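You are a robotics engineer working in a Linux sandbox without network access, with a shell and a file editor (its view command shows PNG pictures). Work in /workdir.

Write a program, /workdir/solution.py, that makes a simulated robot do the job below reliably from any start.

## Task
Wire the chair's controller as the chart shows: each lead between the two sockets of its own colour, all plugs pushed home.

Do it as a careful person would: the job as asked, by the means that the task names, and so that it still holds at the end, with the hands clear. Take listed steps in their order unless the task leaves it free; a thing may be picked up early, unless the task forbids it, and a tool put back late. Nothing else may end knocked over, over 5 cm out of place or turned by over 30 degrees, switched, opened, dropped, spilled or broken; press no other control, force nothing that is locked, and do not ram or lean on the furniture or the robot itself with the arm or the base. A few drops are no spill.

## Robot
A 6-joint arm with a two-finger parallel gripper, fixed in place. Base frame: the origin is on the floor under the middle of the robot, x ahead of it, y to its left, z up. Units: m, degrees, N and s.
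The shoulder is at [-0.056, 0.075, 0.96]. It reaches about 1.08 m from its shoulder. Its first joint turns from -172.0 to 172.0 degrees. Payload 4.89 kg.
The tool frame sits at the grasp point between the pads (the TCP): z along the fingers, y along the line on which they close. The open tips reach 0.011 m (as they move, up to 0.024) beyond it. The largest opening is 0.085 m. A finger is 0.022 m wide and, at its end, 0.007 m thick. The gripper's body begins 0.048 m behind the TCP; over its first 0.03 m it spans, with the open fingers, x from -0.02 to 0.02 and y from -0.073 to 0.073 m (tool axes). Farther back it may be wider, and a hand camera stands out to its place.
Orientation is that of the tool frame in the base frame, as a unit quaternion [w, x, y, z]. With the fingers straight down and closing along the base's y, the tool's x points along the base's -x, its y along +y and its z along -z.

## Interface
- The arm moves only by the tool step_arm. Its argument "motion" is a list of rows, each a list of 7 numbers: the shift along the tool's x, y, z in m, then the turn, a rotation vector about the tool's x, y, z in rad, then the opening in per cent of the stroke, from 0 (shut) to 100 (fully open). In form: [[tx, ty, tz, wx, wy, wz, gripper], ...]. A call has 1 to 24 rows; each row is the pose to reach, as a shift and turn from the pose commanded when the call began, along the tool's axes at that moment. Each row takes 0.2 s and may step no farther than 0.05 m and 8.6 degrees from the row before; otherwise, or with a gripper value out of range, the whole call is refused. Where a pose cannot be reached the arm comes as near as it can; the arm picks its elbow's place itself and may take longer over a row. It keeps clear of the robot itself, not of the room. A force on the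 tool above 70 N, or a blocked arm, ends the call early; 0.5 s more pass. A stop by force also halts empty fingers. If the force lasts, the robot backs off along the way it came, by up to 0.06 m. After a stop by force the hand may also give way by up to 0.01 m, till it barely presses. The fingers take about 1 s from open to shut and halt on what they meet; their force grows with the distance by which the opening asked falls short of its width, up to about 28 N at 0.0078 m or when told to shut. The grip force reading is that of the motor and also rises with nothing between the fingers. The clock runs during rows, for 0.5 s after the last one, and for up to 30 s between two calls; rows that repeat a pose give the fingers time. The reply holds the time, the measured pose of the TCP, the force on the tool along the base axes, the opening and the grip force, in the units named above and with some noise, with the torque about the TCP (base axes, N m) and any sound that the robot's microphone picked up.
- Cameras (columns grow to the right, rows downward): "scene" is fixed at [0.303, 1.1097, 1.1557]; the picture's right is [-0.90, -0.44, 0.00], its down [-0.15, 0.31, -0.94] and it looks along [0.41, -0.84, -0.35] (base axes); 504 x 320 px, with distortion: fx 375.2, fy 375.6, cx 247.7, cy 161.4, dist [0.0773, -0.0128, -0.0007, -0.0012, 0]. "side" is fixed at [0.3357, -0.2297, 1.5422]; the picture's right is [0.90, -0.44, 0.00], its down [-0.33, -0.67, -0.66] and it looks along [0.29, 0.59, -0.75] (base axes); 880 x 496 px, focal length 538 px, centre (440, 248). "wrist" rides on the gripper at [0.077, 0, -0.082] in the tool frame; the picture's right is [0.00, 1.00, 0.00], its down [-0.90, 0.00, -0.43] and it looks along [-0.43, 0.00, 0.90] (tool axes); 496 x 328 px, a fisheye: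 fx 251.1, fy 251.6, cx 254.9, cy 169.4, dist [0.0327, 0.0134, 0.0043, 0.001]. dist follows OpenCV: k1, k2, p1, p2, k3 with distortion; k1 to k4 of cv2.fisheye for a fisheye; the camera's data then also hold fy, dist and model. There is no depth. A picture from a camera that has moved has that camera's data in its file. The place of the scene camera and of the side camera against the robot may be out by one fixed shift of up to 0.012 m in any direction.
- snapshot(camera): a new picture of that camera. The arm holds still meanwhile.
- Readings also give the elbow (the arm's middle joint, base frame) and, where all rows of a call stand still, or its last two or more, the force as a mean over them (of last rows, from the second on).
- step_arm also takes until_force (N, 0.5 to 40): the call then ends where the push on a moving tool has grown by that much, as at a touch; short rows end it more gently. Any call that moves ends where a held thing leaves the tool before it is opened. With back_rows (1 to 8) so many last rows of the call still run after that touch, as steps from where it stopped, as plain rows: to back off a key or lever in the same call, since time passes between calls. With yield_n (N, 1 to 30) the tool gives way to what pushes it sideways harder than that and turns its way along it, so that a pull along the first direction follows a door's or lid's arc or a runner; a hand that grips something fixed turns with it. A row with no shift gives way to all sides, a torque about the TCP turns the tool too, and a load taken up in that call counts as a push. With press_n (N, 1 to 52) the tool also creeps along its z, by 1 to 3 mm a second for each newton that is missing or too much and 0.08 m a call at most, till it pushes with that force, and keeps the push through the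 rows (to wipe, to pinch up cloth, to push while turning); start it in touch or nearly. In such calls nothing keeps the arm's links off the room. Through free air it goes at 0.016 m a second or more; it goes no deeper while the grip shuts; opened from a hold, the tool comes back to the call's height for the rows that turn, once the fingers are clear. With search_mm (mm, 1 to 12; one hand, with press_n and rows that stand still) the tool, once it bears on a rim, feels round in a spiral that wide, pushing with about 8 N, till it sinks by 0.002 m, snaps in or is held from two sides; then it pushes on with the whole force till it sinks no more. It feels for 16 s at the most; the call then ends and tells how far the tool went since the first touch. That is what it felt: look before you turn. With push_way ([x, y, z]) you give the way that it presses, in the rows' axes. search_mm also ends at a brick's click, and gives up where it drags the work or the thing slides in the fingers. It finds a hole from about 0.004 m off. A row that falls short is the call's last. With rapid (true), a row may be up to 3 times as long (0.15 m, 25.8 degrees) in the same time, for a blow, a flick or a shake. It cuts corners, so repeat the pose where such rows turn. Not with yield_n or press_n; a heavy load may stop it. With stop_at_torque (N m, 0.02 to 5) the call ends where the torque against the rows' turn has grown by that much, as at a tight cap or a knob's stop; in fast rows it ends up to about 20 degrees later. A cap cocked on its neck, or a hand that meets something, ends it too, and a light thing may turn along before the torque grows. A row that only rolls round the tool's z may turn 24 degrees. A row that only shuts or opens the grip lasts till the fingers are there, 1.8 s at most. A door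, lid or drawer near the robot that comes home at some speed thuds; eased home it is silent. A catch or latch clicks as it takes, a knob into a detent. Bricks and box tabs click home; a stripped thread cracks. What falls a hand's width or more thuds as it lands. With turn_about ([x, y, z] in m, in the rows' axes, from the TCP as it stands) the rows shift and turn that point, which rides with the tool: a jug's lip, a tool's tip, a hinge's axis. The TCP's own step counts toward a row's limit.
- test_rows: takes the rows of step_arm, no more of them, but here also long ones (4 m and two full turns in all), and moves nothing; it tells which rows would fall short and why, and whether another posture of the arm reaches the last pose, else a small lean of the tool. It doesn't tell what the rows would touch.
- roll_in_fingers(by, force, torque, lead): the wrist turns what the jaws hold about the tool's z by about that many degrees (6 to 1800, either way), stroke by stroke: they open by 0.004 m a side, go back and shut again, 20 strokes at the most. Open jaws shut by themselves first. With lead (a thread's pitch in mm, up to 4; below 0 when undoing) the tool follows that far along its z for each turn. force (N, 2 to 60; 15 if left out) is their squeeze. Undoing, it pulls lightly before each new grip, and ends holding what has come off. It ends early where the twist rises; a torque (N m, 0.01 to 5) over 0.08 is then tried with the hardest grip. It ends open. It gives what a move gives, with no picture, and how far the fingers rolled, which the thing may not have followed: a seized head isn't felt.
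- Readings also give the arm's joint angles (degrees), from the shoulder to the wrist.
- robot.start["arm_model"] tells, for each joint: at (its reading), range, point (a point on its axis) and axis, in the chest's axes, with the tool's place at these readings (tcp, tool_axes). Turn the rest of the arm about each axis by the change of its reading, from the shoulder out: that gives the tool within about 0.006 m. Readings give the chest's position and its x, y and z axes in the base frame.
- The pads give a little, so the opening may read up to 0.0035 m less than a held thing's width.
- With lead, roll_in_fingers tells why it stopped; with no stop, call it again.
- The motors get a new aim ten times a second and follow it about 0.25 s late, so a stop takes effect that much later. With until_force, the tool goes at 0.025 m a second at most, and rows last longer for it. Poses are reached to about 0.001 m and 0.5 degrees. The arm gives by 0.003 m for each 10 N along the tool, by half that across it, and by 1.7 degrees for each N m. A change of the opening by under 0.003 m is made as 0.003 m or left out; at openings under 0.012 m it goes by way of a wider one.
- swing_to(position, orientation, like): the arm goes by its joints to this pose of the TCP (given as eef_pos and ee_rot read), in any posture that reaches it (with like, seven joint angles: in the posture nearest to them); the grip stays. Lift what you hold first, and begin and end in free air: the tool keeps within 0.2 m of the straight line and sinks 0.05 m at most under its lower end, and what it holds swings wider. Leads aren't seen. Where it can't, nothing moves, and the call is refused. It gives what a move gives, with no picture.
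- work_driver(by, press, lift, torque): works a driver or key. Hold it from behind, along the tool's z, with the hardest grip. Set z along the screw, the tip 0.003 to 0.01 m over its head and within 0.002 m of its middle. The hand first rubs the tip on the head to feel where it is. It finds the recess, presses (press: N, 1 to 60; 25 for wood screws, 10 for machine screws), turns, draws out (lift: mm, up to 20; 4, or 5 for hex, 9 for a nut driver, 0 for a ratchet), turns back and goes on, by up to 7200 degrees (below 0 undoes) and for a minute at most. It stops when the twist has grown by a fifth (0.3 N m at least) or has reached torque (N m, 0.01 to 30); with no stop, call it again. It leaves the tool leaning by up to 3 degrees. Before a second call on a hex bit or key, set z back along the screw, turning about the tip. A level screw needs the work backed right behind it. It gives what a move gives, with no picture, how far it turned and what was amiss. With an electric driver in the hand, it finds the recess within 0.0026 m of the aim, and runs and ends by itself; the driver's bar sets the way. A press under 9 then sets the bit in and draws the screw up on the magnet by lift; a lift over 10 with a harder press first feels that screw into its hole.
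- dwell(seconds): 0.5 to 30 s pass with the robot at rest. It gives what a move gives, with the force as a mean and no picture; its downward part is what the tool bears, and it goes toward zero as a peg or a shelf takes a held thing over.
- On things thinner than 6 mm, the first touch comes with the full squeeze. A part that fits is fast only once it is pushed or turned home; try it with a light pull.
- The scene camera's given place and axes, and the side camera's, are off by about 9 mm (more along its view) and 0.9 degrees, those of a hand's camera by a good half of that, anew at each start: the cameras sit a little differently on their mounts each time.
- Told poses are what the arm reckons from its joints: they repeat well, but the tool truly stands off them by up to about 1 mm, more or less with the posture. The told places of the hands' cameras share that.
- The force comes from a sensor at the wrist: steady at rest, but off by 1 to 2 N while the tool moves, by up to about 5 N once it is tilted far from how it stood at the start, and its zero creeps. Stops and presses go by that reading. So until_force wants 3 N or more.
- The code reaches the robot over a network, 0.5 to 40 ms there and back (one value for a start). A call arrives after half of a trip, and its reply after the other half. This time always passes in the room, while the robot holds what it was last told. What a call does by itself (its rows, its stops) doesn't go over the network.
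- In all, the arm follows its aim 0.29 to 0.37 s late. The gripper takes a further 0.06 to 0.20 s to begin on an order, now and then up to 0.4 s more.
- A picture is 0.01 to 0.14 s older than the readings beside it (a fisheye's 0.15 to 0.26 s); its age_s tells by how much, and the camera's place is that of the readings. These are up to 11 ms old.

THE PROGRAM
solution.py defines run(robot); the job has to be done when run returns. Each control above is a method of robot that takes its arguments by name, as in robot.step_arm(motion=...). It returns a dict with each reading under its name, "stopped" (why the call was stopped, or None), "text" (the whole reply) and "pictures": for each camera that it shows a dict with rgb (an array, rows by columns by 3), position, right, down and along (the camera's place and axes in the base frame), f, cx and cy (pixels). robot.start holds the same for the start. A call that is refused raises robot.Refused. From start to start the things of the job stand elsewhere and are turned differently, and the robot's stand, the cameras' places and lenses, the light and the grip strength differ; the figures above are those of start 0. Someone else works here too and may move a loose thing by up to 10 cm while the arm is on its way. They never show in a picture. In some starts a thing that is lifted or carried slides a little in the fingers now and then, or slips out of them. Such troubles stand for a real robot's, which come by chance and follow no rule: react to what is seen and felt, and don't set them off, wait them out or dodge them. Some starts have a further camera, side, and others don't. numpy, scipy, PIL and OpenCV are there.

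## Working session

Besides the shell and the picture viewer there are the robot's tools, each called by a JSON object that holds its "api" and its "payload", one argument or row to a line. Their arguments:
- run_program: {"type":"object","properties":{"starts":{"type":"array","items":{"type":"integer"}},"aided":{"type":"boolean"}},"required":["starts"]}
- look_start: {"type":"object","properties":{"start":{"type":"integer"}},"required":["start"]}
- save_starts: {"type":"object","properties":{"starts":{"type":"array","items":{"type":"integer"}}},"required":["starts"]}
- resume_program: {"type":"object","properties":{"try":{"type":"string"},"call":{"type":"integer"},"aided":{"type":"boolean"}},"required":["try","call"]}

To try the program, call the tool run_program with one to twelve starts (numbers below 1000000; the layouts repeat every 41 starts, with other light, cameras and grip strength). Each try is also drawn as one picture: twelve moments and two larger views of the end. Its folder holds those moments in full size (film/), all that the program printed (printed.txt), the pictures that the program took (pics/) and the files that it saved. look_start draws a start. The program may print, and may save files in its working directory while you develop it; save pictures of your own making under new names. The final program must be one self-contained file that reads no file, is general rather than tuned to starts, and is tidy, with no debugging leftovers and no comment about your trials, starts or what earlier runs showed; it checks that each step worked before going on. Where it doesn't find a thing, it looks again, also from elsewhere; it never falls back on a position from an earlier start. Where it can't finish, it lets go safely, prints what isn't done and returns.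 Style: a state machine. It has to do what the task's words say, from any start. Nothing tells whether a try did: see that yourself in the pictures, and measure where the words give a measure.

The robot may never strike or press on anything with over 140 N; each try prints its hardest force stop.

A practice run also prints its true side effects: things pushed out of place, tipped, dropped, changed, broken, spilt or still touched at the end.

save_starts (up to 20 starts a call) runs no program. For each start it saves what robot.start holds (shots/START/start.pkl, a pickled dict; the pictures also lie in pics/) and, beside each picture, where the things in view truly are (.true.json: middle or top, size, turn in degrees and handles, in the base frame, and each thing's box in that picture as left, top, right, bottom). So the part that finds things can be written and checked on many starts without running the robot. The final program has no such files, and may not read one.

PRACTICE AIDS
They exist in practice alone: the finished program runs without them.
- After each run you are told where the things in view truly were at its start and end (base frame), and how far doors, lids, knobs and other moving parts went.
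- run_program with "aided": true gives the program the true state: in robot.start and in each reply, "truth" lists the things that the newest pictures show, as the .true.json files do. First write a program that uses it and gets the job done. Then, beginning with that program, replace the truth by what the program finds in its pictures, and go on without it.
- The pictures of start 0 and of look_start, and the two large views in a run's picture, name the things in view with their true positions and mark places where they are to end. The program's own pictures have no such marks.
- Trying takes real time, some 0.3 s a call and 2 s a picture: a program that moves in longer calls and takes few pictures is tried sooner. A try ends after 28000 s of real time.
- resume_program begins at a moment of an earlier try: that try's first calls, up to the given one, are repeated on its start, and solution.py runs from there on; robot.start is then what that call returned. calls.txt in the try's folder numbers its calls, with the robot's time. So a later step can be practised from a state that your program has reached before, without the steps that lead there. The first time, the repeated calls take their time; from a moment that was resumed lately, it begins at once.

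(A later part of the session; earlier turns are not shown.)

```bash
cd /workdir && cat src/a_base.py src/b_view.py src/c_sockets.py
```

```text
"""Wire the chair's controller: plug every lead into the two sockets of its colour.

Only the wrist camera is used. The socket frames serve as landmarks that fix both the
sockets' places and the camera's true mount. Plugs are found by colour and located by
fitting a shape model. The job itself is the state machine in class Job.
"""
import itertools

import cv2
import numpy as np
from scipy import ndimage
from scipy.optimize import least_squares, linear_sum_assignment
from scipy.spatial.transform import Rotation

COLOURS = ('red', 'blue', 'yellow', 'green', 'white')
UP = np.array([0.0, 0.0, 1.0])

# The work, in metres.
BENCH_GUESS = 0.74            # rough height of the bench, for the first look only
SOCKET_HEIGHT = 0.0423        # socket axis over the bench
UNIT_HEIGHT = 0.085           # no unit stands taller over the bench
FRAME = (0.026, 0.022, 0.003)  # coloured frame round a socket: width, height, stroke
LABEL_FOOT = 0.0128           # where the label begins, over the socket's axis

# A plug, in its own axes: x toward the nose, y to its left, z up, from the middle of its length.
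BODY = np.array([[-0.020, -0.010, -0.007], [0.010, 0.010, 0.007]])
NOSE = np.array([[0.008, -0.007, -0.0045], [0.020, 0.007, 0.0045]])
ROUNDING = (0.0024, 0.0016)    # of the body's and the nose's edges
BOOT = np.array([[-0.020, 0.0045], [-0.030, 0.0031]])  # black cone behind the body: x, radius
CORD_RADIUS = 0.0024
PLUG_WIDTH = 0.020
LYING = 0.007                 # height of its axis when it lies on the bench
SEATED = 0.010                # its middle stands this far before the front when it is home
NOSE_IN = 0.0088              # nearer to home than this, the nose is past the socket's rim
CORD_LENGTH = 0.38

# The gripper, in metres.
STROKE = 0.085
FINGER_WIDTH = 0.022
FINGER_THICKNESS = 0.007
TIP_REACH = 0.0232            # of the nearly shut fingers beyond the TCP
SNAG = 6                      # force, in newtons, that tells of a lead caught on something


def unit(v):
    return v / (np.linalg.norm(v, axis=-1, keepdims=True) + 1e-12)


def turn(axis, degrees):
    return Rotation.from_euler(axis, degrees, degrees=True).as_matrix()


def rotvec(R):
    return Rotation.from_matrix(R).as_rotvec()


def from_rotvec(w):
    return Rotation.from_rotvec(w).as_matrix()


def hand(heading, lean):
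    """Tool axes with the fingers down, leaning forward; the camera is on the near side."""
    return turn('z', heading) @ turn('y', -lean) @ np.diag([-1.0, 1.0, -1.0])


def heading_of(direction):
    return float(np.degrees(np.arctan2(direction[1], direction[0])))




def wrapped(degrees):
    return (degrees + 180) % 360 - 180


def box_distance(points, box):
    """Distance of points from a box, less than zero inside it."""
    out = np.maximum(box[0] - points, points - box[1])
    return np.linalg.norm(np.maximum(out, 0), axis=-1) + np.minimum(out.max(-1), 0)


def grid(*runs):
    return np.array(list(itertools.product(*runs)), float)


# ---------------------------------------------------------------- pictures

def ramp(x, zero, one):
    return np.clip((x - zero) / (one - zero), 0, 1)


def colour_maps(image):
    """How well each pixel fits each lead's colour, black or the bench, judged against the bench's green."""
    pixels = image[::3, ::3].reshape(-1, 3)
    red, green, blue = pixels.T
    bench = pixels[(green > 1.25 * red) & (green > 1.05 * blue) & (green > 50)]
    bench = np.median(bench, 0) if len(bench) > 200 else np.array([0.75, 1.35, 1.05]) * pixels.mean()
    logs = np.log((cv2.GaussianBlur(image, (0, 0), 0.7) + 3) / (bench + 3).astype(np.float32))
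    u, v, light = logs[..., 0] - logs[..., 1], logs[..., 2] - logs[..., 1], logs[..., 1]
    grey = ramp(u, 0.2, 0.4) * ramp(u, 1.0, 0.8) * ramp(v, -0.12, 0.03) * ramp(v, 0.5, 0.35)
    drab = ramp(u, 0.0, 0.3) * ramp(u, 1.1, 0.85) * ramp(v, -0.3, -0.05) * ramp(v, 0.6, 0.4)
    return {'red': ramp(u, 0.8, 1.1) * ramp(v, -0.5, -0.25),
            'blue': ramp(v, 0.35, 0.55) * ramp(u, 0.6, 0.45),
            'yellow': ramp(v, -0.05, -0.35) * ramp(u, 0.25, 0.5) * ramp(u, 1.3, 1.1),
            'green': ramp(v, -0.07, -0.17) * ramp(u, 0.2, 0.03) * ramp(light, -1.7, -1.3),
            'white': grey * ramp(light, -0.6, -0.25),
            'black': drab * ramp(light, -0.1, -0.4),
            'shaded white': grey * ramp(light, -0.9, -0.6),
            'shaded black': drab * ramp(light, -0.55, -0.9),
            'bench': ramp(abs(u), 0.3, 0.2) * ramp(v, -0.13, -0.07) * ramp(v, 0.25, 0.15) * ramp(light, -0.9, -0.6)}


class View:
    """One picture of the wrist camera with its fisheye model."""

    def __init__(self, picture, mount):
        self.image = np.asarray(picture['rgb'], np.float32)
        self.size = np.array(self.image.shape[1::-1])
        self.focal = np.array([picture['f'], picture['fy']])
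        self.centre = np.array([picture['cx'], picture['cy']])
        self.dist = np.asarray(picture['dist'], float)
        u, _, vt = np.linalg.svd(np.array([picture[k] for k in ('right', 'down', 'along')]).T)
        self.told = np.array(picture['position'], float), u @ vt
        self.remount(mount)
        self.maps = colour_maps(self.image)

    def remount(self, mount):
        """Apply the camera's shift and turn on its mount, both in its own axes."""
        place, axes = self.told
        self.place, self.axes = place + axes @ mount[:3], axes @ from_rotvec(mount[3:])

    def project(self, points):
        q = (points - self.place) @ self.axes
        r = np.hypot(q[..., 0], q[..., 1]) + 1e-12
        angle = np.arctan2(r, q[..., 2])
        a2, k = angle * angle, self.dist
        bent = angle * (1 + a2 * (k[0] + a2 * (k[1] + a2 * (k[2] + a2 * k[3]))))
        return q[..., :2] * (bent / r)[..., None] * self.focal + self.centre

    def inside(self, pixels, margin=1):
        return np.all((pixels >= margin) & (pixels <= self.size - 1 - margin), axis=-1)

    def sample(self, image, pixels, how=cv2.INTER_LINEAR):
        """Values of an image of this view at a two-dimensional array of pixels."""
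        return cv2.remap(image, pixels.astype(np.float32), None, how, borderMode=cv2.BORDER_REPLICATE)

    def shows(self, colour, points):
        """How well the picture fits this colour at an array of points; 0 outside the picture."""
        pixels = self.project(points)
        flat = pixels.reshape(-1, pixels.shape[-2], 2)
        return self.sample(self.maps[colour], flat).reshape(pixels.shape[:-1]) * self.inside(pixels)


# ---------------------------------------------------------------- sockets

# Shares of red, green and blue in the frames' inks.
FRAME_INKS = {'red': (0.53, 0.26, 0.21), 'blue': (0.16, 0.31, 0.53), 'yellow': (0.45, 0.41, 0.14),
              'green': (0.21, 0.53, 0.26), 'white': (0.32, 0.35, 0.33)}


def socket_template(step, rim):
    """Zero-mean pattern of a socket's frame, and the band that it covers: the frame and a rim."""
    width, height, stroke = FRAME
    nu, nv = int((width / 2 + rim) / step) + 1, int((height / 2 + rim) / step) + 1
    u, v = np.meshgrid(np.arange(-nu, nu + 1) * step, np.arange(-nv, nv + 1) * step)
    out = np.maximum(abs(u) - width / 2, abs(v) - height / 2)
    ink = np.clip((stroke / 2 - abs(out + stroke / 2)) / step + 0.5, 0, 1)
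    ink = cv2.GaussianBlur(np.maximum(ink, 0.8 * (v > LABEL_FOOT)), (0, 0), 0.7)
    band = np.clip(np.minimum(rim - out, out + stroke + 0.0013) / step + 0.5, 0, 1)
    pattern = (ink - (ink * band).sum() / band.sum()) * band
    return (pattern / np.linalg.norm(pattern)).astype(np.float32), band.astype(np.float32)


def match_front(view, middle, across, spans, step, rim=0.004):
    """Match the socket's print on an upright plane, within +-spans of the point middle.

    Returns the contrast and the correlation for each place tried, and these places."""
    pattern, band = socket_template(step, rim)
    half_v, half_u = (n // 2 for n in pattern.shape)
    nu, nv = int(spans[0] / step) + half_u, int(spans[1] / step) + half_v
    u, v = np.meshgrid(np.arange(-nu, nu + 1) * step, np.arange(-nv, nv + 1) * step)
    points = middle + u[..., None] * across + v[..., None] * UP
    pixels = view.project(points)
    front = view.sample(view.image, pixels, cv2.INTER_CUBIC) - 100
    front = 1.6 * front - front.mean(-1, keepdims=True)  # hue counts for more than brightness

    def correlate(image, kernel):
        return cv2.matchTemplate(np.ascontiguousarray(image), kernel, cv2.TM_CCORR)

    contrast = np.sqrt(sum(correlate(front[..., k], pattern) ** 2 for k in range(3)))
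    spread = correlate((front ** 2).sum(-1), band) - sum(
        correlate(front[..., k], band) ** 2 for k in range(3)) / band.sum()
    whole = correlate(1 - view.inside(pixels).astype(np.float32), band) < 0.5
    score = whole * contrast / np.sqrt(np.maximum(spread, 0) + 30 * band.sum())
    return contrast, score, points[half_v:-half_v, half_u:-half_u]


def spot_sockets(view, height):
    """Rough places of all that looks like a socket at this height, the best first."""
    spots = []
    for ahead in np.arange(0.15, 0.62, 0.012):
        middle = np.array([view.place[0] + ahead, view.place[1], height])
        _, score, points = match_front(view, middle, np.array([0.0, 1.0, 0.0]),
                                       (min(1.7 * ahead, 0.65), 0.006), 0.0013)
        peaks = (score > 0.62) & (score == ndimage.maximum_filter(score, (21, 21)))
        spots += zip(score[peaks], points[peaks])
    kept = []
    for score, point in sorted(spots, key=lambda s: -s[0]):
        point = view.place + (point - view.place) * (height - view.place[2]) / (point[2] - view.place[2])
        if all(np.linalg.norm(point - other) > 0.03 for _, other in kept):
            kept.append((score, point))
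    return kept


def sockets_in_line(spots):
    """The places of those spots that make the best straight row facing the robot."""
    scores = np.array([s for s, _ in spots])
    points = np.array([p for _, p in spots]).reshape(-1, 3)
    best = np.zeros(len(spots), bool)
    for a, b in itertools.combinations(points[:12], 2):
        way = unit(b - a)
        near = abs((points - a) @ np.cross(way, UP)) < 0.008
        if abs(way[1]) > 0.85 and (scores[near] ** 3).sum() > (scores[best] ** 3).sum():
            best = near
    return points[best]


class Socket:
    def __init__(self, colour, place):
        self.colour, self.place = colour, place
        self.filled = False
        self.tries = self.misses = self.latched = 0


class Row:
    """The upright front of the row of units and the sockets in it."""

    def __init__(self, places):
        self.places = places
        self.sockets = []
        self.align()

    def align(self):
        self.middle = self.places.mean(0)
        slope = np.polyfit(self.places[:, 1], self.places[:, 0], 1)[0]
        self.into = unit(np.array([1.0, -slope, 0.0]))
        self.across = np.cross(UP, self.into)
        self.heading = heading_of(self.into)
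        self.axes = turn('z', self.heading)
        self.bench = self.middle[2] - SOCKET_HEIGHT

    def point(self, across=0.0, before=0.0, above=0.0):
        return self.middle + across * self.across - before * self.into + above * UP

    def before(self, points):
        """Distance of points in front of the units."""
        return (self.middle - points) @ self.into

    def along(self, points):
        return (points - self.middle) @ self.across

    def collect(self, views):
        """Take as sockets what these close views show of them, at the depth where they agree."""
        scores, eyes, sights, owners = [], [], [], []
        for k, view in enumerate(views):
            spots = []
            for depth in np.arange(-0.03, 0.031, 0.01):
                middle = self.point(self.along(view.place), depth)
                _, score, points = match_front(view, middle, self.across, (0.17, 0.012), 0.001)
                peaks = (score > 0.6) & (score == ndimage.maximum_filter(score, (35, 35)))
                spots += zip(score[peaks], unit(points[peaks] - view.place))
            kept = []
            for score, sight in sorted(spots, key=lambda s: -s[0]):
                if all(np.linalg.norm(sight - other) > 0.1 for other in kept):
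                    kept.append(sight)
                    scores.append(score), eyes.append(view.place), sights.append(sight), owners.append(k)
        if not scores:
            return False
        scores, eyes, sights, owners = map(np.array, (scores, eyes, sights, owners))

        def hits(depth):
            return eyes + sights * ((self.before(eyes) - depth) / (sights @ self.into))[:, None]

        def agreement(depth):
            gaps = np.linalg.norm(hits(depth)[:, None] - hits(depth), axis=-1)
            return (np.exp(-(gaps / 0.004) ** 2) * (owners[:, None] != owners)) @ scores ** 2

        depth = max(np.arange(-0.04, 0.04, 0.001), key=lambda d: agreement(d) @ scores ** 2)
        merit, points = scores ** 2 + agreement(depth), hits(depth)
        level = np.median(points[np.argsort(-merit)[:9], 2])
        places = []
        for k in np.argsort(-merit):
            if abs(points[k, 2] - level) < 0.004 and all(np.linalg.norm(points[k] - p) > 0.03 for p in places):
                places.append(points[k])
        if len(places) < 2 * len(COLOURS):
            return False
        self.places = np.array(places)
        self.align()
        return True

    def find_frame(self, view, place, span):
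        """The exact middle of a frame near this place, or None."""
        sight = place - view.place
        if np.linalg.norm(sight) > 0.3 or unit(sight) @ self.into < 0.5:
            return None
        step = 0.00025 if span < 0.004 else 0.0005
        contrast, score, points = match_front(view, place, self.across, (span, span), step, 0.0014)
        fit = contrast * (score > 0.9 * score.max())
        j, i = np.unravel_index(fit.argmax(), fit.shape)
        if score[j, i] < 0.6 or not (0 < j < fit.shape[0] - 1 and 0 < i < fit.shape[1] - 1):
            return None

        def vertex(a, b, c):
            return step * np.clip(0.5 * (a - c) / min(a + c - 2 * b, -1e-6), -1, 1)

        return (points[j, i] + vertex(*contrast[j, i - 1:i + 2]) * self.across
                + vertex(*contrast[j - 1:j + 2, i]) * UP)

    def adjust(self, views, mount):
        """Fit the sockets' places and the camera's mount (changed in place) to all views.

        Returns the typical misfit in pixels."""
        for span in (0.012, 0.006, 0.002):
            found = [[self.find_frame(view, place, span) for place in self.places] for view in views]
            real = np.any([[f is not None for f in frames] for frames in found], axis=0)
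            seen = []
            for view, frames in zip(views, found):
                frames = list(itertools.compress(frames, real))
                which = [k for k, f in enumerate(frames) if f is not None]
                if which:
                    seen.append((view, which, view.project(np.array([frames[k] for k in which]))))
            if len(seen) < 4 or real.sum() < 2 * len(COLOURS):
                return np.inf
            self.places = self.places[real]

            def misfit(x):
                places = x[6:].reshape(-1, 3)
                errors = []
                for view, which, pixels in seen:
                    view.remount(x[:6])
                    errors.append((view.project(places[which]) - pixels).ravel())
                line = np.polyval(np.polyfit(places[:, 1], places[:, 0], 1), places[:, 1])
                return np.concatenate(errors + [(places[:, 0] - line) / 0.001, x[:3] / 0.02, x[3:6] / 0.03,
                                                (places[:, 2] - places[:, 2].mean()) / 0.001])

            fit = least_squares(misfit, np.r_[mount, self.places.ravel()], loss='soft_l1', f_scale=0.5,
                                x_scale=0.001, max_nfev=25)
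            mount[:] = fit.x[:6]
            for view in views:
                view.remount(mount)
            self.places = fit.x[6:].reshape(-1, 3)
            self.align()
        return float(np.median(abs(fit.fun[:2 * sum(len(which) for _, which, _ in seen)])))

    def name_colours(self, views):
        """Give each colour the two sockets whose frames match it best; False if one is doubtful."""
        width, height, stroke = FRAME
        run = np.linspace(-0.007, 0.007, 8)[:, None]
        ring = np.concatenate([run * UP + side * (width - stroke) / 2 * self.across for side in (-1, 1)]
                              + [run * self.across + side * (height - stroke) / 2 * UP for side in (-1, 1)])
        inks = []
        for place in self.places:
            near = sorted(views, key=lambda v: np.linalg.norm(v.place - place))
            view = next((v for v in near if self.find_frame(v, place, 0.002) is not None), near[0])
            inks.append(np.median(view.sample(view.image, view.project(place + ring[None]))[0], 0))
        shares = np.array(inks) / np.sum(inks, axis=1, keepdims=True)
        wanted = [colour for colour in COLOURS for _ in range(2)]
        misfit = np.linalg.norm(shares[:, None] - [FRAME_INKS[colour] for colour in wanted], axis=-1)
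        chosen, named = linear_sum_assignment(misfit)
        self.sockets = [Socket(wanted[n], self.places[k]) for k, n in zip(chosen, named)]
        self.sockets.sort(key=lambda socket: self.along(socket.place))
        dbg('inks', misfit[chosen, named], [s.colour for s in self.sockets])  #D
        return misfit[chosen, named].max() < 0.17
```

```bash
cd /workdir && cat src/d_plugs.py
```

```text
# ---------------------------------------------------------------- plugs

def box_outline(box, radius, eye):
    """Points on the outline of a rounded box as seen from eye, and their outward normals."""
    inner = box + [[radius], [-radius]]
    points, normals = [], []
    for a, i, j in itertools.product(range(3), (0, 1), (0, 1)):
        b, c = (a + 1) % 3, (a + 2) % 3
        sb, sc = 2 * i - 1, 2 * j - 1
        eb, ec = sb * (eye[b] - box[i, b]), sc * (eye[c] - box[j, c])
        if eb * ec < 0:
            normal = np.zeros(3)
            normal[[b, c]] = unit(np.array([sb * abs(ec), sc * abs(eb)]))
            edge = np.zeros((int((inner[1, a] - inner[0, a]) / 0.002) + 1, 3))
            edge[:, a] = np.linspace(inner[0, a] + 0.0005, inner[1, a] - 0.0005, len(edge))
            edge[:, [b, c]] = inner[i, b], inner[j, c]
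            points.append(edge + radius * normal)
            normals.append(np.tile(normal, (len(edge), 1)))
    return np.concatenate(points), np.concatenate(normals)


def boot_outline(eye):
    """The same for the boot: its two flanks and the arcs where it meets the body and the cord."""
    ahead = np.array([1.0, 0.0, 0.0])
    near = unit(eye * [0, 1, 1])
    side = np.cross(ahead, near)
    points, normals = [], []
    for share, sign in itertools.product((0.15, 0.35, 0.55, 0.75), (-1, 1)):
        x, radius = BOOT[0] + share * (BOOT[1] - BOOT[0])
        points.append(x * ahead + sign * radius * side)
        normals.append(sign * side)
    for (x, radius), way in ((BOOT[0], 1), ((BOOT[1, 0], CORD_RADIUS), -1)):
        for angle in (-0.6, -0.2, 0.2, 0.6):
            out = np.cos(angle) * near + np.sin(angle) * side
            points.append(x * ahead + radius * out)
            normal = unit(np.cross(np.cross(ahead, out), eye - points[-1]))
            normals.append(normal * way * np.sign(normal[0]))
    return np.array(points), np.array(normals)


def plug_outline(eye):
    """The visible outlines of body (part 0), nose (1) and boot (2), in the plug's axes."""
    outlines = [box_outline(BODY, ROUNDING[0], eye), box_outline(NOSE, ROUNDING[1], eye), boot_outline(eye)]
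    points, normals = (np.concatenate(both) for both in zip(*outlines))
    parts = np.repeat(np.arange(3), [len(p) for p, _ in outlines])
    path = points + np.arange(0.0005, 0.035, 0.002)[:, None, None] * unit(eye - points)
    in_tail = (path[..., 0] < BOOT[0, 0]) & (np.hypot(path[..., 1], path[..., 2]) < BOOT[0, 1])
    hidden = ((box_distance(path, BODY) < 0) & (parts != 0) | (box_distance(path, NOSE) < 0) & (parts != 1)
              | in_tail & (parts != 2)).any(0)
    return points[~hidden], normals[~hidden], parts[~hidden]


class Plug:
    """A plug's colour and pose, with the means to match that pose to pictures."""

    def __init__(self, colour, place, axes, where='loose'):
        self.colour, self.place, self.axes, self.where = colour, place, axes, where
        self.score = 0.0

    def moved(self, shift=0.0, change=np.eye(3)):
        return Plug(self.colour, self.place + shift, change @ self.axes, self.where)

    def points(self, own):
        """Points given in the plug's axes, in the base frame."""
        return self.place + own @ self.axes.T

    @property
    def heading(self):
        return heading_of(self.axes[:, 0])

    @property
    def other_colours(self):
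        return [colour for colour in COLOURS if colour != self.colour]

    @property
    def inks(self):
        """The colour maps that show its body, nose and boot."""
        if self.where == 'held' and self.colour == 'white':
            return 'shaded white', 'white', 'shaded black'
        return self.colour, 'white', 'black'

    def outline(self, view):
        """The outline in this view: offsets from the middle, normals (base frame) and parts."""
        points, normals, parts = plug_outline((view.place - self.place) @ self.axes)
        if self.where == 'held':        # the pads cover the flanks
            keep = (parts > 0) | (abs(normals[:, 0]) > 1e-6) | (points[:, 0] > 0.004)
        else:                           # a socket hides the nose and has the body's colour
            keep = (points[:, 0] < 0.007) | (self.where == 'loose')
        return points[keep] @ self.axes.T, normals[keep] @ self.axes.T, parts[keep]

    def likeness(self, view, shifts=np.zeros((1, 3))):
        """How much the view looks like this plug, from 0 to 1, for each of these shifts of it."""
        offsets, normals, parts = self.outline(view)
        places = (self.place + shifts)[:, None]
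        core = grid((-0.012, -0.004, 0.004), (-0.005, 0, 0.005), (0.004,)) @ self.axes.T
        total, weights = 0.2 * view.shows(self.inks[0], places + core).mean(-1), 0.2
        for part, (ink, weight) in enumerate(zip(self.inks, (0.4, 0.22, 0.18))):
            if (parts == part).sum() > 2:
                edge, out = places + offsets[parts == part], normals[parts == part]
                total += weight * (view.shows(ink, edge - 0.0013 * out) - view.shows(ink, edge + 0.002 * out)).mean(-1)
                weights += weight
        return total / weights

    def search(self, view, shifts, turns):
        """The best likeness among all these shifts and turns (base frame) of this plug."""
        best = self
        for k, change in enumerate(turns):
            scores = self.moved(change=change).likeness(view, shifts)
            if k == 0 or scores.max() > best.score:
                best = self.moved(shifts[scores.argmax()], change)
                best.score = scores.max()
        return best

    def edges(self, view, span):
        """For the outline's points: the rows of the fit, how far out the edge lies, and weights."""
        offsets, normals, parts = self.outline(view)
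        pixel = np.linalg.norm(self.place - view.place) / view.focal[0]
        n = int(2 * span) + 5
        steps = np.arange(-n, n + 1) / 2
        points = (self.place + offsets)[:, None] + (steps * pixel)[:, None] * normals[:, None]
        colours = view.sample(view.image, view.project(points), cv2.INTER_CUBIC)
        slope = np.linalg.norm(np.roll(colours, 1, 1) - np.roll(colours, -1, 1), axis=-1)
        ink = np.choose(parts[:, None], [view.shows(name, points) for name in self.inks])
        merit = (slope / (slope + 0.06 * np.linalg.norm(colours, axis=-1) + 3) * np.roll(ink, 3, 1)
                 * (1 - 0.8 * np.roll(ink, -4, 1)) * (slope >= ndimage.maximum_filter1d(slope, 3)))
        k = (merit * np.exp(-0.5 * (steps / span) ** 2))[:, 5:-5].argmax(1) + 5
        each = np.arange(len(k))
        a, b, c = (slope[each, k + d] for d in (-1, 0, 1))
        found = steps[k] + np.clip(0.25 * (a - c) / np.minimum(a + c - 2 * b, -1e-6), -0.25, 0.25)
        return np.c_[normals, np.cross(offsets, normals)] / pixel, found, merit[each, k]

    def fit(self, views, prior, spread):
        """Fit the outline to the views' edges; spread tells how far (m and degrees, in its
        own axes) the pose is expected to lie from that of prior."""
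        plug = self
        spread = np.r_[spread[:3], np.radians(spread[3:])]
        stiff = np.kron(np.eye(2), prior.axes.T) / spread[:, None]
        for span in (3.5, 2.5, 2.0, 1.5):
            rows, found, merit = (np.concatenate(x) for x in zip(*(plug.edges(view, span) for view in views)))
            astray = stiff @ np.r_[prior.place - plug.place, rotvec(prior.axes @ plug.axes.T)]
            step = np.zeros(6)
            for scale in (span, span / 2, 0.7):
                weights = 0.5 * merit / (1 + ((found - rows @ step) / scale) ** 2)
                step = np.linalg.solve(rows.T * weights @ rows + stiff.T @ stiff,
                                       rows.T * weights @ found + stiff.T @ astray)
            plug = plug.moved(step[:3], from_rotvec(step[3:]))
        plug.score = plug.likeness(views[0])[0]
        return plug


ON_BENCH = np.array([0.02, 0.02, 0.001, 3, 3, 40])


def plugs_in_view(view, row, colours):
    """All that looks like a plug of these colours lying on the bench in a view from above."""
    cell = 0.0015
    along, before = np.meshgrid(row.along(view.place) + np.arange(-0.3, 0.3, cell), np.arange(0.004, 0.45, cell))
    points = row.point(along[..., None], before[..., None], LYING - SOCKET_HEIGHT)
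    found = []
    for colour in colours:
        mass = cv2.GaussianBlur(view.shows(colour, points), (0, 0), 0.005 / cell)
        peaks = (mass > 0.55) & (mass == ndimage.maximum_filter(mass, 15))
        for place in points[peaks][np.argsort(-mass[peaks])[:8]]:
            plug = Plug(colour, place, row.axes).search(
                view, grid(*[np.arange(-0.012, 0.013, 0.003)] * 2, (0,)), [turn('z', a) for a in range(0, 360, 15)])
            if plug.score > 0.3:
                found.append(plug.fit([view], plug, ON_BENCH))
    return found


def find_plugs(views, row):
    """The plugs that lie on the bench: for each empty socket one at the most, the clearest first."""
    wanted = [socket.colour for socket in row.sockets if not socket.filled]
    found = [plug for view in views for plug in plugs_in_view(view, row, sorted(set(wanted)))]
    plugs = []
    for plug in sorted(found, key=lambda p: -p.score):
        if (plug.score > 0.4 and plug.colour in wanted and row.before(plug.place) > 0.012
                and all(np.linalg.norm(plug.place - p.place) > 0.018 for p in plugs)):
            plugs.append(plug)
            wanted.remove(plug.colour)
    return plugs


def locate_loose(plug, close, others, row):
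    """The exact pose of a plug from a close view, with its height from the other views; or None."""
    shifts = grid(np.arange(-0.016, 0.021, 0.002), np.arange(-0.01, 0.011, 0.002), (0,)) @ turn('z', plug.heading).T
    seen = plug.search(close, shifts, [turn('z', a) for a in (-20, -10, 0, 10, 20)])
    seen = seen.fit([close], seen, ON_BENCH)
    if seen.score < 0.4:
        return None
    other = max(others, key=lambda view: plug.likeness(view)[0])
    sights = unit(np.array([seen.place - close.place, other.place - plug.place]))
    steps = np.linalg.lstsq(sights.T, plug.place - seen.place, rcond=None)[0]
    crossing = seen.moved(steps[0] * sights[0])
    if (np.linalg.norm(steps @ sights + seen.place - plug.place) < 0.003
            and crossing.place[2] > row.bench + LYING + 0.002):
        raised = crossing.fit([close, other], crossing, np.array([0.01, 0.01, 0.005, 15, 15, 20]))
        if raised.score > seen.score - 0.02:
            return raised
    return seen


def locate_held(expected, view):
    """The pose of the plug in the fingers, where it may have slid and tipped; or None."""
    shifts = grid(np.arange(-0.012, 0.013, 0.0015), (-0.0015, 0, 0.0015), (-0.003, 0, 0.003)) @ expected.axes.T
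    seen = expected.search(view, shifts, [from_rotvec(a * expected.axes[:, 1]) for a in np.arange(-0.7, 0.71, 0.1)])
    seen = seen.fit([view], expected, np.array([0.005, 0.003, 0.005, 1, 15, 1]))
    across_sight = np.cross(unit(expected.place - view.place), expected.axes[:, 1])
    if abs((seen.place - expected.place) @ across_sight) < 0.0008 and seen.axes[:, 0] @ expected.axes[:, 0] > 0.997:
        seen = seen.fit([view], expected, np.array([0.0006, 0.003, 0.0006, 1, 5, 1]))
    return seen if seen.score > 0.4 else None


def locate_seated(socket, view, row):
    """The plug that sticks in this socket, whether home or not; or None."""
    home = Plug(socket.colour, socket.place - SEATED * row.into, row.axes, 'seated')
    seen = home.search(view, np.arange(-0.001, 0.013, 0.001)[:, None] * -row.into, [np.eye(3)])
    seen = seen.fit([view], seen, np.array([0.005, 0.001, 0.0005, 2, 3, 3]))
    return seen if seen.score > 0.4 else None


def cord_maps(view, row, plugs):
    """For each colour, where a view allows a cord of it and where it positively shows one."""
    shown = np.stack([view.maps[colour] for colour in COLOURS], -1)
    plain = ndimage.minimum_filter(shown, (3, 3, 1))
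    allowed = np.maximum(shown, 1 - np.maximum(plain.max(-1), view.maps['bench'])[..., None])
    white = COLOURS.index('white')
    shown[..., white] *= 1 - ndimage.maximum_filter(view.maps['red'], 7)  # red blurs into green as grey

    def area(points):
        corners = np.clip(view.project(points), -9999, 9999).round().astype(np.int32)
        return cv2.fillPoly(np.zeros(shown.shape[:2], np.uint8), [corners], 1)

    for plug in plugs:
        for box, ink in ((BODY, COLOURS.index(plug.colour)), (NOSE, white)):
            corners = plug.points(grid(*(box + [[-0.0015], [0.0015]]).T))
            hull = cv2.convexHull(view.project(corners).astype(np.float32), returnPoints=False)
            shown[..., ink] *= 1 - area(corners[hull.ravel()])
    t = np.linspace(0, 2 * np.pi, 200)[:, None]
    bench = row.point(row.along(view.place) + 0.5 * np.cos(t), 0.006 + 0.5 * np.maximum(np.sin(t), 0), -SOCKET_HEIGHT)
    return allowed, shown * area(bench)[..., None]


def cord_shown(colour, points, views):
    """How well the views that take in these points agree on a cord of this colour there."""
    seen = sum(view.inside(view.project(points)) for view in views)
    return sum(view.shows(colour, points) for view in views) / np.maximum(seen, 1)


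def trace_cord(plug, views, row):
    """Follow the cord from the plug's boot: its points, 5 mm apart, and its headings toward the plug."""
    paths = plug.points(np.array([[[BOOT[1, 0], 0, 0]]]))
    ways, scores = np.array([[[np.radians(plug.heading), np.arcsin(plug.axes[2, 0])]]]), np.zeros(1)
    bends = np.radians(grid(range(-12, 13, 3), (-8, -4, 0, 4, 8)))
    lowest = row.bench + CORD_RADIUS
    for _ in range(26):
        paths, ways, scores = (np.repeat(x, len(bends), 0) for x in (paths, ways, scores))
        bend = np.resize(bends, (len(scores), 2))
        heading, slope = (ways[:, -1] + bend).T
        slope = np.minimum(slope, np.arcsin(np.minimum((paths[:, -1, 2] - lowest) / 0.005, 1)))
        ends = paths[:, -1] - 0.005 * np.c_[np.cos(slope) * np.cos(heading), np.cos(slope) * np.sin(heading), np.sin(slope)]
        across = np.array([-0.0015, 0, 0.0015])[:, None, None] * np.c_[-np.sin(heading), np.cos(heading), 0 * heading]
        scores = (scores + cord_shown(plug.colour, ends + across, views).mean(0)
                  - 3 * (bend ** 2).sum(1) - 3 * (ends[:, 2] - lowest))
        best = np.argsort(-scores)[:200]
        paths = np.concatenate([paths, ends[:, None]], 1)[best]
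        ways, scores = np.concatenate([ways, np.c_[heading, slope][:, None]], 1)[best], scores[best]
    return paths[0], np.degrees(ways[0, :, 0])
```

```bash
cd /workdir && cat src/e_grasp.py src/f_arm.py src/y_debug.py; cat rep.sh
```

```text
# ---------------------------------------------------------------- choosing a grasp

PICK_OPENING = 0.028
CORD_OPENING = 0.016
LOW = np.arange(CORD_RADIUS, 0.013, 0.003)
ALOFT = np.arange(0.015, 0.05, 0.003)  # heights at which a cord lies on a plug or hangs over it
BLOCKED = 3.0                 # cost from which a grasp is not tried
CAMERA = np.array([0.077, 0.0, -0.082])


def hand_points(opening):
    """Points that outline the fingers, the knuckles and the camera, in the tool's axes."""
    points = []
    for z, inner, outer, deep in ((TIP_REACH, 0.0, FINGER_THICKNESS, 0.011), (0.012, 0.0, 0.008, 0.011),
                                  (0.0, 0.0, 0.009, 0.011), (-0.012, 0.0, 0.014, 0.013),
                                  (-0.024, 0.0, 0.032, 0.018), (-0.036, 0.01, 0.043, 0.02),
                                  (-0.05, 0.01, 0.052, 0.02), (-0.07, 0.01, 0.056, 0.02)):
        points += [(x, side * (opening / 2 + y), z) for x in (-deep, 0, deep) for side in (-1, 1)
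                   for y in (inner, outer)]
    return np.concatenate([points, CAMERA + 0.02 * np.concatenate([np.eye(3), -np.eye(3)])])


class Grasp:
    """A pose of the open hand round a plug or cord, with the fingertips at a given height."""

    def __init__(self, middle, axes, floor, opening):
        self.axes, self.opening = axes, opening
        drop = FINGER_WIDTH / 2 * abs(axes[2, 0]) + (opening / 2 + FINGER_THICKNESS) * abs(axes[2, 1])
        self.place = np.array([*middle[:2], floor + drop]) - TIP_REACH * axes[:, 2]
        self.cost = 0.0


class Hold:
    """Where a plug sits in the fingers."""

    def __init__(self, plug, place, axes):
        self.colour = plug.colour
        self.offset, self.axes = (plug.place - place) @ axes, axes.T @ plug.axes

    def centred(self):
        """The same once the shutting fingers have brought the plug in line with them."""
        ahead = unit(self.axes[:, 0] * [1, 0, 1])
        self.offset = self.offset * [1, 0, 1]
        self.axes = np.array([ahead, [0, 1, 0], np.cross(ahead, [0, 1, 0])]).T
        return self

    def plug(self, place, axes):
        return Plug(self.colour, place + axes @ self.offset, axes @ self.axes, 'held')

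    def tool_pose(self, place, axes):
        """The tool's pose that puts the plug at this pose."""
        tool_axes = axes @ self.axes.T
        return place - tool_axes @ self.offset, tool_axes


class Scene:
    """The bench as last seen; judges where the hand can go."""

    def __init__(self, row, reach, views):
        self.row, self.reach = row, reach
        self.plugs = find_plugs(views, row)
        self.seated = [Plug(s.colour, s.place - SEATED * row.into, row.axes) for s in row.sockets if s.filled]
        self.views, self.maps = [], []
        for view in views:
            self.add(view)

    def add(self, view):
        self.views.append(view)
        self.maps.append(cord_maps(view, self.row, self.plugs + self.seated))

    def crowding(self, points, colours):
        """How surely a cord is at each point: one view must show it and all must allow it."""
        wanted = [COLOURS.index(colour) for colour in colours]
        allowed, shown = 1.0, 0.0
        for view, maps in zip(self.views, self.maps):
            pixels = view.project(points)
            inside = view.inside(pixels)[..., None]
            if inside.any():
                allows, shows = (view.sample(image, pixels, cv2.INTER_NEAREST)[..., wanted] for image in maps)
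                allowed, shown = np.minimum(allowed, np.where(inside, allows, 1)), np.maximum(shown, shows * inside)
        return (np.minimum(allowed, shown) * np.ones(points.shape[:-1] + (1,))).max(-1)

    def clearance(self, grasp, target):
        """Least gap between the hand, on its way down to a grasp, and the units and other plugs."""
        row = self.row
        points = grasp.place + hand_points(grasp.opening) @ grasp.axes.T
        gaps = [np.maximum(row.before(points), points[:, 2] - row.bench - UNIT_HEIGHT).min() - 0.003,
                points[-6:, 2].min() - row.bench - 0.005]
        swept = points + np.arange(0, 0.06, 0.006)[:, None, None] * UP
        for other in self.plugs + self.seated:
            if np.linalg.norm(other.place - grasp.place) < 0.17 and np.linalg.norm(other.place - target.place) > 0.015:
                gaps.append(box_distance((swept - other.place) @ other.axes, BODY + [[-0.01, 0, 0], [0.01, 0, 0]]).min())
        return min(gaps)

    def cords_at(self, middle, heading, xs, ys, heights, colours=COLOURS):
        """The area, in square centimetres, that cords at these heights cover of a patch of the bench."""
        cells = grid(np.arange(*xs, 0.002), np.arange(*ys, 0.002), (0,)) @ turn('z', heading).T
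        points = [*middle[:2], self.row.bench] + cells + np.array(heights)[:, None, None] * UP
        return 0.04 * ramp(self.crowding(points, colours).max(0), 0.4, 0.8).sum()

    def cords_round(self, plug, along):
        """How much cord lies on the bench where the fingers would stand, and how much above it."""
        xs, flanks = (along - 0.012, along + 0.012), ((-0.023, -0.011), (0.013, 0.025))
        low = sum(self.cords_at(plug.place, plug.heading, xs, ys, LOW) for ys in flanks)
        high = sum(self.cords_at(plug.place, plug.heading, xs, ys, ALOFT) for ys in flanks)
        return low, high + self.cords_at(plug.place, plug.heading, xs, (-0.010, 0.011), ALOFT, plug.other_colours)

    def fit_for(self, hold, socket):
        """Whether a plug held like this can be pushed home."""
        place, axes = hold.tool_pose(socket.place - SEATED * self.row.into, self.row.axes)
        points = place + hand_points(PLUG_WIDTH) @ axes.T
        return (self.reach.spare(place, axes) > 0.016
                and self.row.before(points[points[:, 2] < self.row.bench + UNIT_HEIGHT]).min() > 0.001)

    def plug_grasp(self, plug, socket):
        """The plainest grasp of a plug that is clear, within reach and fit for its socket; or None."""
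        best = None
        pitch = turn('y', -np.degrees(np.arcsin(plug.axes[2, 0])))
        for along, penalty in ((-0.005, 0.0), (-0.009, 0.2), (-0.013, 0.6)):
            low, high = self.cords_round(plug, along)
            rise = 0.0055 if low > 0.08 else 0.0012
            floor = max(plug.place[2] - LYING + 0.0012, self.row.bench + rise)
            for lean, yaw, roll in itertools.product((20, 14, 26, 32, 37, 41), (0, -12, 12, -24, 24), (0, -10, 10, -18, 18)):
                cost = (penalty + 0.3 * (low > 0.08) + BLOCKED * min(high / 0.25, 1.5)
                        + abs(lean - 20) / 30 + abs(yaw) / 20 + abs(roll) / 10)
                if best and cost >= best.cost:
                    continue
                axes = turn('z', plug.heading + yaw) @ turn('x', roll) @ pitch @ hand(0, lean)
                opening = PICK_OPENING + 0.00045 * abs(yaw) + 0.00025 * abs(roll)
                grasp = Grasp(plug.place + along * plug.axes[:, 0], axes, floor, opening)
                if (self.reach.spare(grasp.place, axes) > 0.004
                        and self.fit_for(Hold(plug, grasp.place, axes).centred(), socket)):
                    grasp.cost = cost + max(0.003 - self.clearance(grasp, plug), 0) / 0.001
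                    grasp.info = dict(along=along, lean=lean, yaw=yaw, roll=roll, low=round(float(low), 2), high=round(float(high), 2))  #D
                    if not best or grasp.cost < best.cost:
                        best = grasp
        return best

    def cord_grasp(self, plug, tries):
        """A clear grasp of the cord near its plug, farther back the more tries have failed; or None."""
        best = None
        points, headings = trace_cord(plug, self.views, self.row)
        patch = grid(np.arange(-0.012, 0.013, 0.003), np.arange(-0.008, 0.009, 0.002), (0,))
        for k in range(1, len(points) - 2):
            if cord_shown(plug.colour, points[None, k:k + 3], self.views).mean() < 0.5:
                continue
            beside = sum(self.cords_at(points[k], headings[k], (-0.013, 0.013), ys, [*LOW, *ALOFT])
                         for ys in ((-0.017, -0.005), (0.007, 0.019)))
            between = sum(cord_shown(colour, points[k] + patch[None] @ turn('z', headings[k]).T, self.views).mean()
                          for colour in plug.other_colours if colour != 'white')
            between += 0.3 * self.cords_at(points[k], headings[k], (-0.013, 0.013), (-0.005, 0.006),
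                                           [*LOW, *ALOFT], plug.other_colours)
            for lean, back in itertools.product((10, 0, 20, 30), (0, 180)):
                grasp = Grasp(points[k], hand(headings[k] + back, lean), self.row.bench + 0.0006, CORD_OPENING)
                facing = abs(wrapped(headings[k] + back - self.row.heading))
                if self.reach.spare(grasp.place, grasp.axes) > 0.004 and facing < 120:
                    grasp.cost = (4 * beside + 40 * between + abs(k - 2 - 4 * (tries % 3)) / 8 + abs(lean - 10) / 40
                                  + facing / 200 + max(0.003 - self.clearance(grasp, plug), 0) / 0.001)
                    grasp.info = dict(k=k, lean=lean, back=back, cords=round(float(beside), 2), between=round(float(between), 3))  #D
                    if not best or grasp.cost < best.cost:
                        best = grasp
        return best

    def way_out(self, plug, grasp):
        """The hand's pose that takes a plug, held by its cord, to where the fingers have room round it.

        The way leads mostly backward; a plug that points away from the units is turned toward them."""
        row = self.row
        anchors = [s.place for s in row.sockets if s.colour == plug.colour and s.filled]
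        facing = wrapped(plug.heading - row.heading)

        def cost(move):
            shift, change = move[:3], turn('z', move[3])
            there = plug.moved(shift + (change - np.eye(3)) @ (plug.place - grasp.place), change)
            low, high = self.cords_round(there, -0.005)
            near = [np.linalg.norm(p.place - there.place) for p in self.plugs if p is not plug]
            hand_there = Grasp(grasp.place + shift + TIP_REACH * change @ grasp.axes[:, 2], change @ grasp.axes,
                               row.bench + 0.004, CORD_OPENING)
            return (10 * high + 1.5 * low + 10 * np.linalg.norm(shift) + 8 * abs(shift @ plug.axes[:, 1])
                    + max(abs(facing + move[3]) - 60, 0) / 10 + abs(move[3]) / 60
                    + 100 * max(0.055 - min(near, default=1), 0)
                    + 100 * max(0.075 - row.before(there.place), row.before(there.place) - 0.23, 0)
                    + 100 * sum(max(np.linalg.norm(a - there.place) - 0.3, 0) for a in anchors)
                    + 500 * max(0.003 - self.clearance(hand_there, plug), 0)
                    + 200 * max(0.01 - self.reach.spare(hand_there.place, hand_there.axes), 0))

        turns = [0] if abs(facing) < 60 else -np.sign(facing) * np.array([0, 35, 70])
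        moves = grid((-0.03, -0.045, -0.06, -0.08, -0.1), np.arange(-0.06, 0.061, 0.015), (0,), turns)
        moves[:, :3] = moves[:, :3] @ turn('z', row.heading + np.clip(facing, -60, 60)).T
        move = min(moves, key=cost)
        dbg('way out', move)  #D
        return grasp.place + move[:3] + 0.004 * UP, turn('z', move[3]) @ grasp.axes


def cover_cost(sockets, plugs, row):
    """How badly a lead that hangs between these two sockets would lie in the way of these plugs."""
    a, b = (row.along(socket.place) for socket in sockets)
    half = abs(b - a) / 2
    deep = np.sqrt(max(2 * (CORD_LENGTH / np.pi) ** 2 - half ** 2, 0))
    t = np.linspace(0, np.pi, 40)
    along = np.r_[a, b, (a + b) / 2 + half * np.cos(t) * (1 + 0.25 * np.sin(t))]
    before = np.r_[0.02, 0.02, 0.04 + 0.9 * deep * np.sin(t)]
    cost = 0.0
    for plug in plugs:
        gap = np.hypot(along - row.along(plug.place), before - row.before(plug.place))
        cost += (np.exp(-(gap / 0.035) ** 2) * np.where(before < 0.09, 2, 1)).max()
    return cost


def next_colours(plugs, row):
    """The unfinished colours, in the order that leaves the fewest plugs under finished leads."""
    sockets = {c: [s for s in row.sockets if s.colour == c] for c in COLOURS}
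    left = [c for c in COLOURS if not all(s.filled for s in sockets[c])]
    costs = {(a, b): cover_cost(sockets[a], [p for p in plugs if p.colour == b], row) for a in left for b in left}
    order = min(itertools.permutations(left), key=lambda o: sum(costs[pair] for pair in itertools.combinations(o, 2)))
    return sorted(order, key=lambda c: not any(s.filled for s in sockets[c]))


# ---------------------------------------------------------------- the arm

class Reach:
    """How far the arm is from full stretch, worked out from its joint axes."""

    def __init__(self, start):
        model = start['arm_model']
        points = np.array(model['point']) + start['chest position']
        axes = np.array(model['axis'])
        tcp, along = np.array(model['tcp']) + start['chest position'], np.array(model['tool_axes'][2])
        normal = axes[1]

        def in_plane(v):
            return np.linalg.norm(v - (v @ normal) * normal)

        wrist = points[5] + ((points[6] - points[5]) @ axes[5]) * axes[5]
        self.base = np.array([*points[0][:2], points[1][2]])
        self.stretch = in_plane(points[3] - points[1]) + in_plane(points[4] - points[3])
        self.tool = (tcp - wrist) @ along
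        self.aside = (wrist - self.base) @ normal
        self.link = (wrist - points[4]) @ unit(np.cross(along, normal))

    def spare(self, place, axes):
        """By how many metres the arm could stretch further at this pose of the tool."""
        wrist = place - self.tool * axes[:, 2] - self.base
        radius = max(np.hypot(wrist[0], wrist[1]), abs(self.aside))
        angle = np.arctan2(wrist[1], wrist[0]) - np.arcsin(self.aside / radius)
        normal = np.array([-np.sin(angle), np.cos(angle), 0.0])
        end = wrist - self.aside * normal - self.link * unit(np.cross(axes[:, 2], normal))
        return self.stretch - np.linalg.norm(end)


class Arm:
    """Moves the tool to poses given in the base frame and keeps the newest readings."""

    def __init__(self, robot):
        self.robot = robot
        self.reach = Reach(robot.start)
        self.mount = np.zeros(6)
        self.opening = STROKE
        self.heard = set()
        self.note(robot.start)

    def note(self, reply):
        self.reply = reply
        self.place = np.array(reply['eef_pos'], float)
        w, x, y, z = reply['ee_rot']
        self.axes = Rotation.from_quat([x, y, z, w]).as_matrix()
        self.force = np.array(reply.get('mean force', reply['contact_force']), float)
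        self.width = reply['gripper_width']
        self.stopped = reply['stopped']
        for line in reply['text'].splitlines():
            if line.startswith('heard'):
                self.heard.update(sound for sound in ('snap', 'pop') if sound in line)

    def send(self, poses, **options):
        """One call through these poses, each a place and axes in the base frame."""
        grip = 100 * self.opening / STROKE
        rows = [[*map(float, (place - self.place) @ self.axes),
                 *map(float, rotvec(self.axes.T @ axes)), grip] for place, axes in poses]
        self.note(self.robot.step_arm(motion=rows, **options))
        log_move(self, poses[-1], options)  #D
        return not self.stopped

    def move(self, place, axes=None, step=0.045, rest=1, **options):
        """Go straight to a pose, easing in and out; False if the robot stopped short."""
        axes = self.axes if axes is None else axes
        shift, twist = place - self.place, rotvec(axes @ self.axes.T)
        rows = int(max(np.linalg.norm(shift) / step, np.linalg.norm(twist) / 0.14)) + 1
        if rows > 20:
            return (self.move(self.place + shift / 2, from_rotvec(twist / 2) @ self.axes, step, 0, **options)
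                    and self.move(place, axes, step, rest, **options))
        shares = np.cumsum([0.5] + [1.0] * (rows - 1) + [0.5] + [0.0] * rest) / rows
        return self.send([(self.place + s * shift, from_rotvec(s * twist) @ self.axes) for s in shares], **options)

    def shift(self, by, **options):
        return self.move(self.place + by, **options)

    @property
    def tip(self):
        return self.place + TIP_REACH * self.axes[:, 2]

    def within_reach(self, place, heading, lean):
        """This pose for looking, leaning further forward if the arm is too short for it."""
        while lean < 45 and self.reach.spare(place, hand(heading, lean)) < 0.01:
            lean += 3
        return place, hand(heading, lean)

    def travel(self, place, axes, height):
        """Go to a pose with the fingertips no lower than this height on the way across."""
        if self.tip[2] < height - 0.005 and not self.shift((height - self.tip[2]) * UP, rest=0):
            return False
        rise = height - (place + TIP_REACH * axes[:, 2])[2]
        return (rise < 0.005 or self.move(place + rise * UP, axes, rest=0)) and self.move(place, axes)

    def grip(self, opening):
        self.opening = opening
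        return self.send([(self.place, self.axes)] * 3)

    def look(self, tag=''):
        reply = self.robot.snapshot(camera='wrist')
        log_look(self, reply, tag)  #D
        return View(reply['pictures']['wrist'], self.mount)




import pickle, time
SHOTS = []
LOG = []
T0 = time.time()
SKIP = ('time_s', 'eef_pos', 'ee_rot', 'contact_force', 'moment', 'gripper_width', 'finger_force', 'joint angles', 'elbow', 'chest position', 'chest axes', 'mean force')
CALLS = [0]
ECHO = [False]
def fmt(x):
    if isinstance(x, (np.ndarray, float, np.floating)) and np.asarray(x).dtype.kind == 'f':
        return np.array2string(np.round(x, 4), max_line_width=300, suppress_small=True)
    return str(x)
def log(*a):
    LOG.append(' '.join(fmt(x) for x in a))
    if ECHO[0]: print(LOG[-1])
def log_move(arm, pose, options):
    L = arm.reply; CALLS[0] += 1
    extra = [l for l in L['text'].split('\n') if l.split(':')[0] not in SKIP and not l.startswith('joints allow')]
    log('    mv', CALLS[0], 't', L['time_s'], L['eef_pos'], 'err', np.round((arm.place - pose[0]) * 1e3, 1), np.round(np.degrees(rotvec(arm.axes @ pose[1].T)), 1), 'F', np.round(arm.force, 1), 'w', L['gripper_width'], options or '', extra or '')
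TRUTH = [None]
def log_look(arm, reply, tag):
    CALLS[0] += 1
    TRUTH[0] = (reply.get('truth') or []) + ((TRUTH[0] or []) if tag == 'top' and SHOTS[-1]['tag'] == 'top' else [])
    SHOTS.append(dict(pic=reply['pictures']['wrist'], truth=reply.get('truth'), tag=tag, place=arm.place, axes=arm.axes, mount=arm.mount.copy(), width=arm.width, call=CALLS[0]))
    log('    look', len(SHOTS) - 1, tag, 'call', CALLS[0])
EXTRA = {}
def dump():
    pickle.dump(dict(shots=SHOTS, extra=EXTRA), open('shots.pkl', 'wb'))
    log('real time', round(time.time() - T0))
    open('log.txt', 'w').write('\n'.join(LOG) + '\n')
def dbg(*a):
    log('  #', *a)

def true_plugs(truth):
    return [Plug(t['name'].split()[0], np.array(t['centre']), turn('z', t['yaw'] + 90) @ turn('y', 90 - t['tilt'])) for t in truth or [] if 'plug' in t['name']]
def truth_err(plug):
    T = [p for p in true_plugs(TRUTH[0]) if p.colour == plug.colour]
    if not T: return ''
    t = min(T, key=lambda p: np.linalg.norm(p.place - plug.place))
    return 'err ' + fmt(np.round((plug.place - t.place) @ t.axes * 1e3, 1)) + fmt(np.round(np.degrees(rotvec(t.axes.T @ plug.axes)), 1))
#!/bin/bash
# summary of a batch: failures and extremes
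for d in runs/$1_start*; do
 echo "== $d $(cat $d/printed.txt | tail -1 | cut -c1-80) | $(grep -m1 misfit $d/log.txt | cut -c1-20) | seat $(grep '# seat' $d/log.txt | grep -o 'np.float64([-0-9.]*)' | tr -d 'npfloat()' | sed 's/^\.64//' | sort -n | sed -n '1p;$p' | tr '\n' ' ')"
 grep -n 'FAIL\|Traceback\|Error\|search gap\|withdrawn\|# pull\|seat.*None' $d/log.txt | cut -c1-110
done
```

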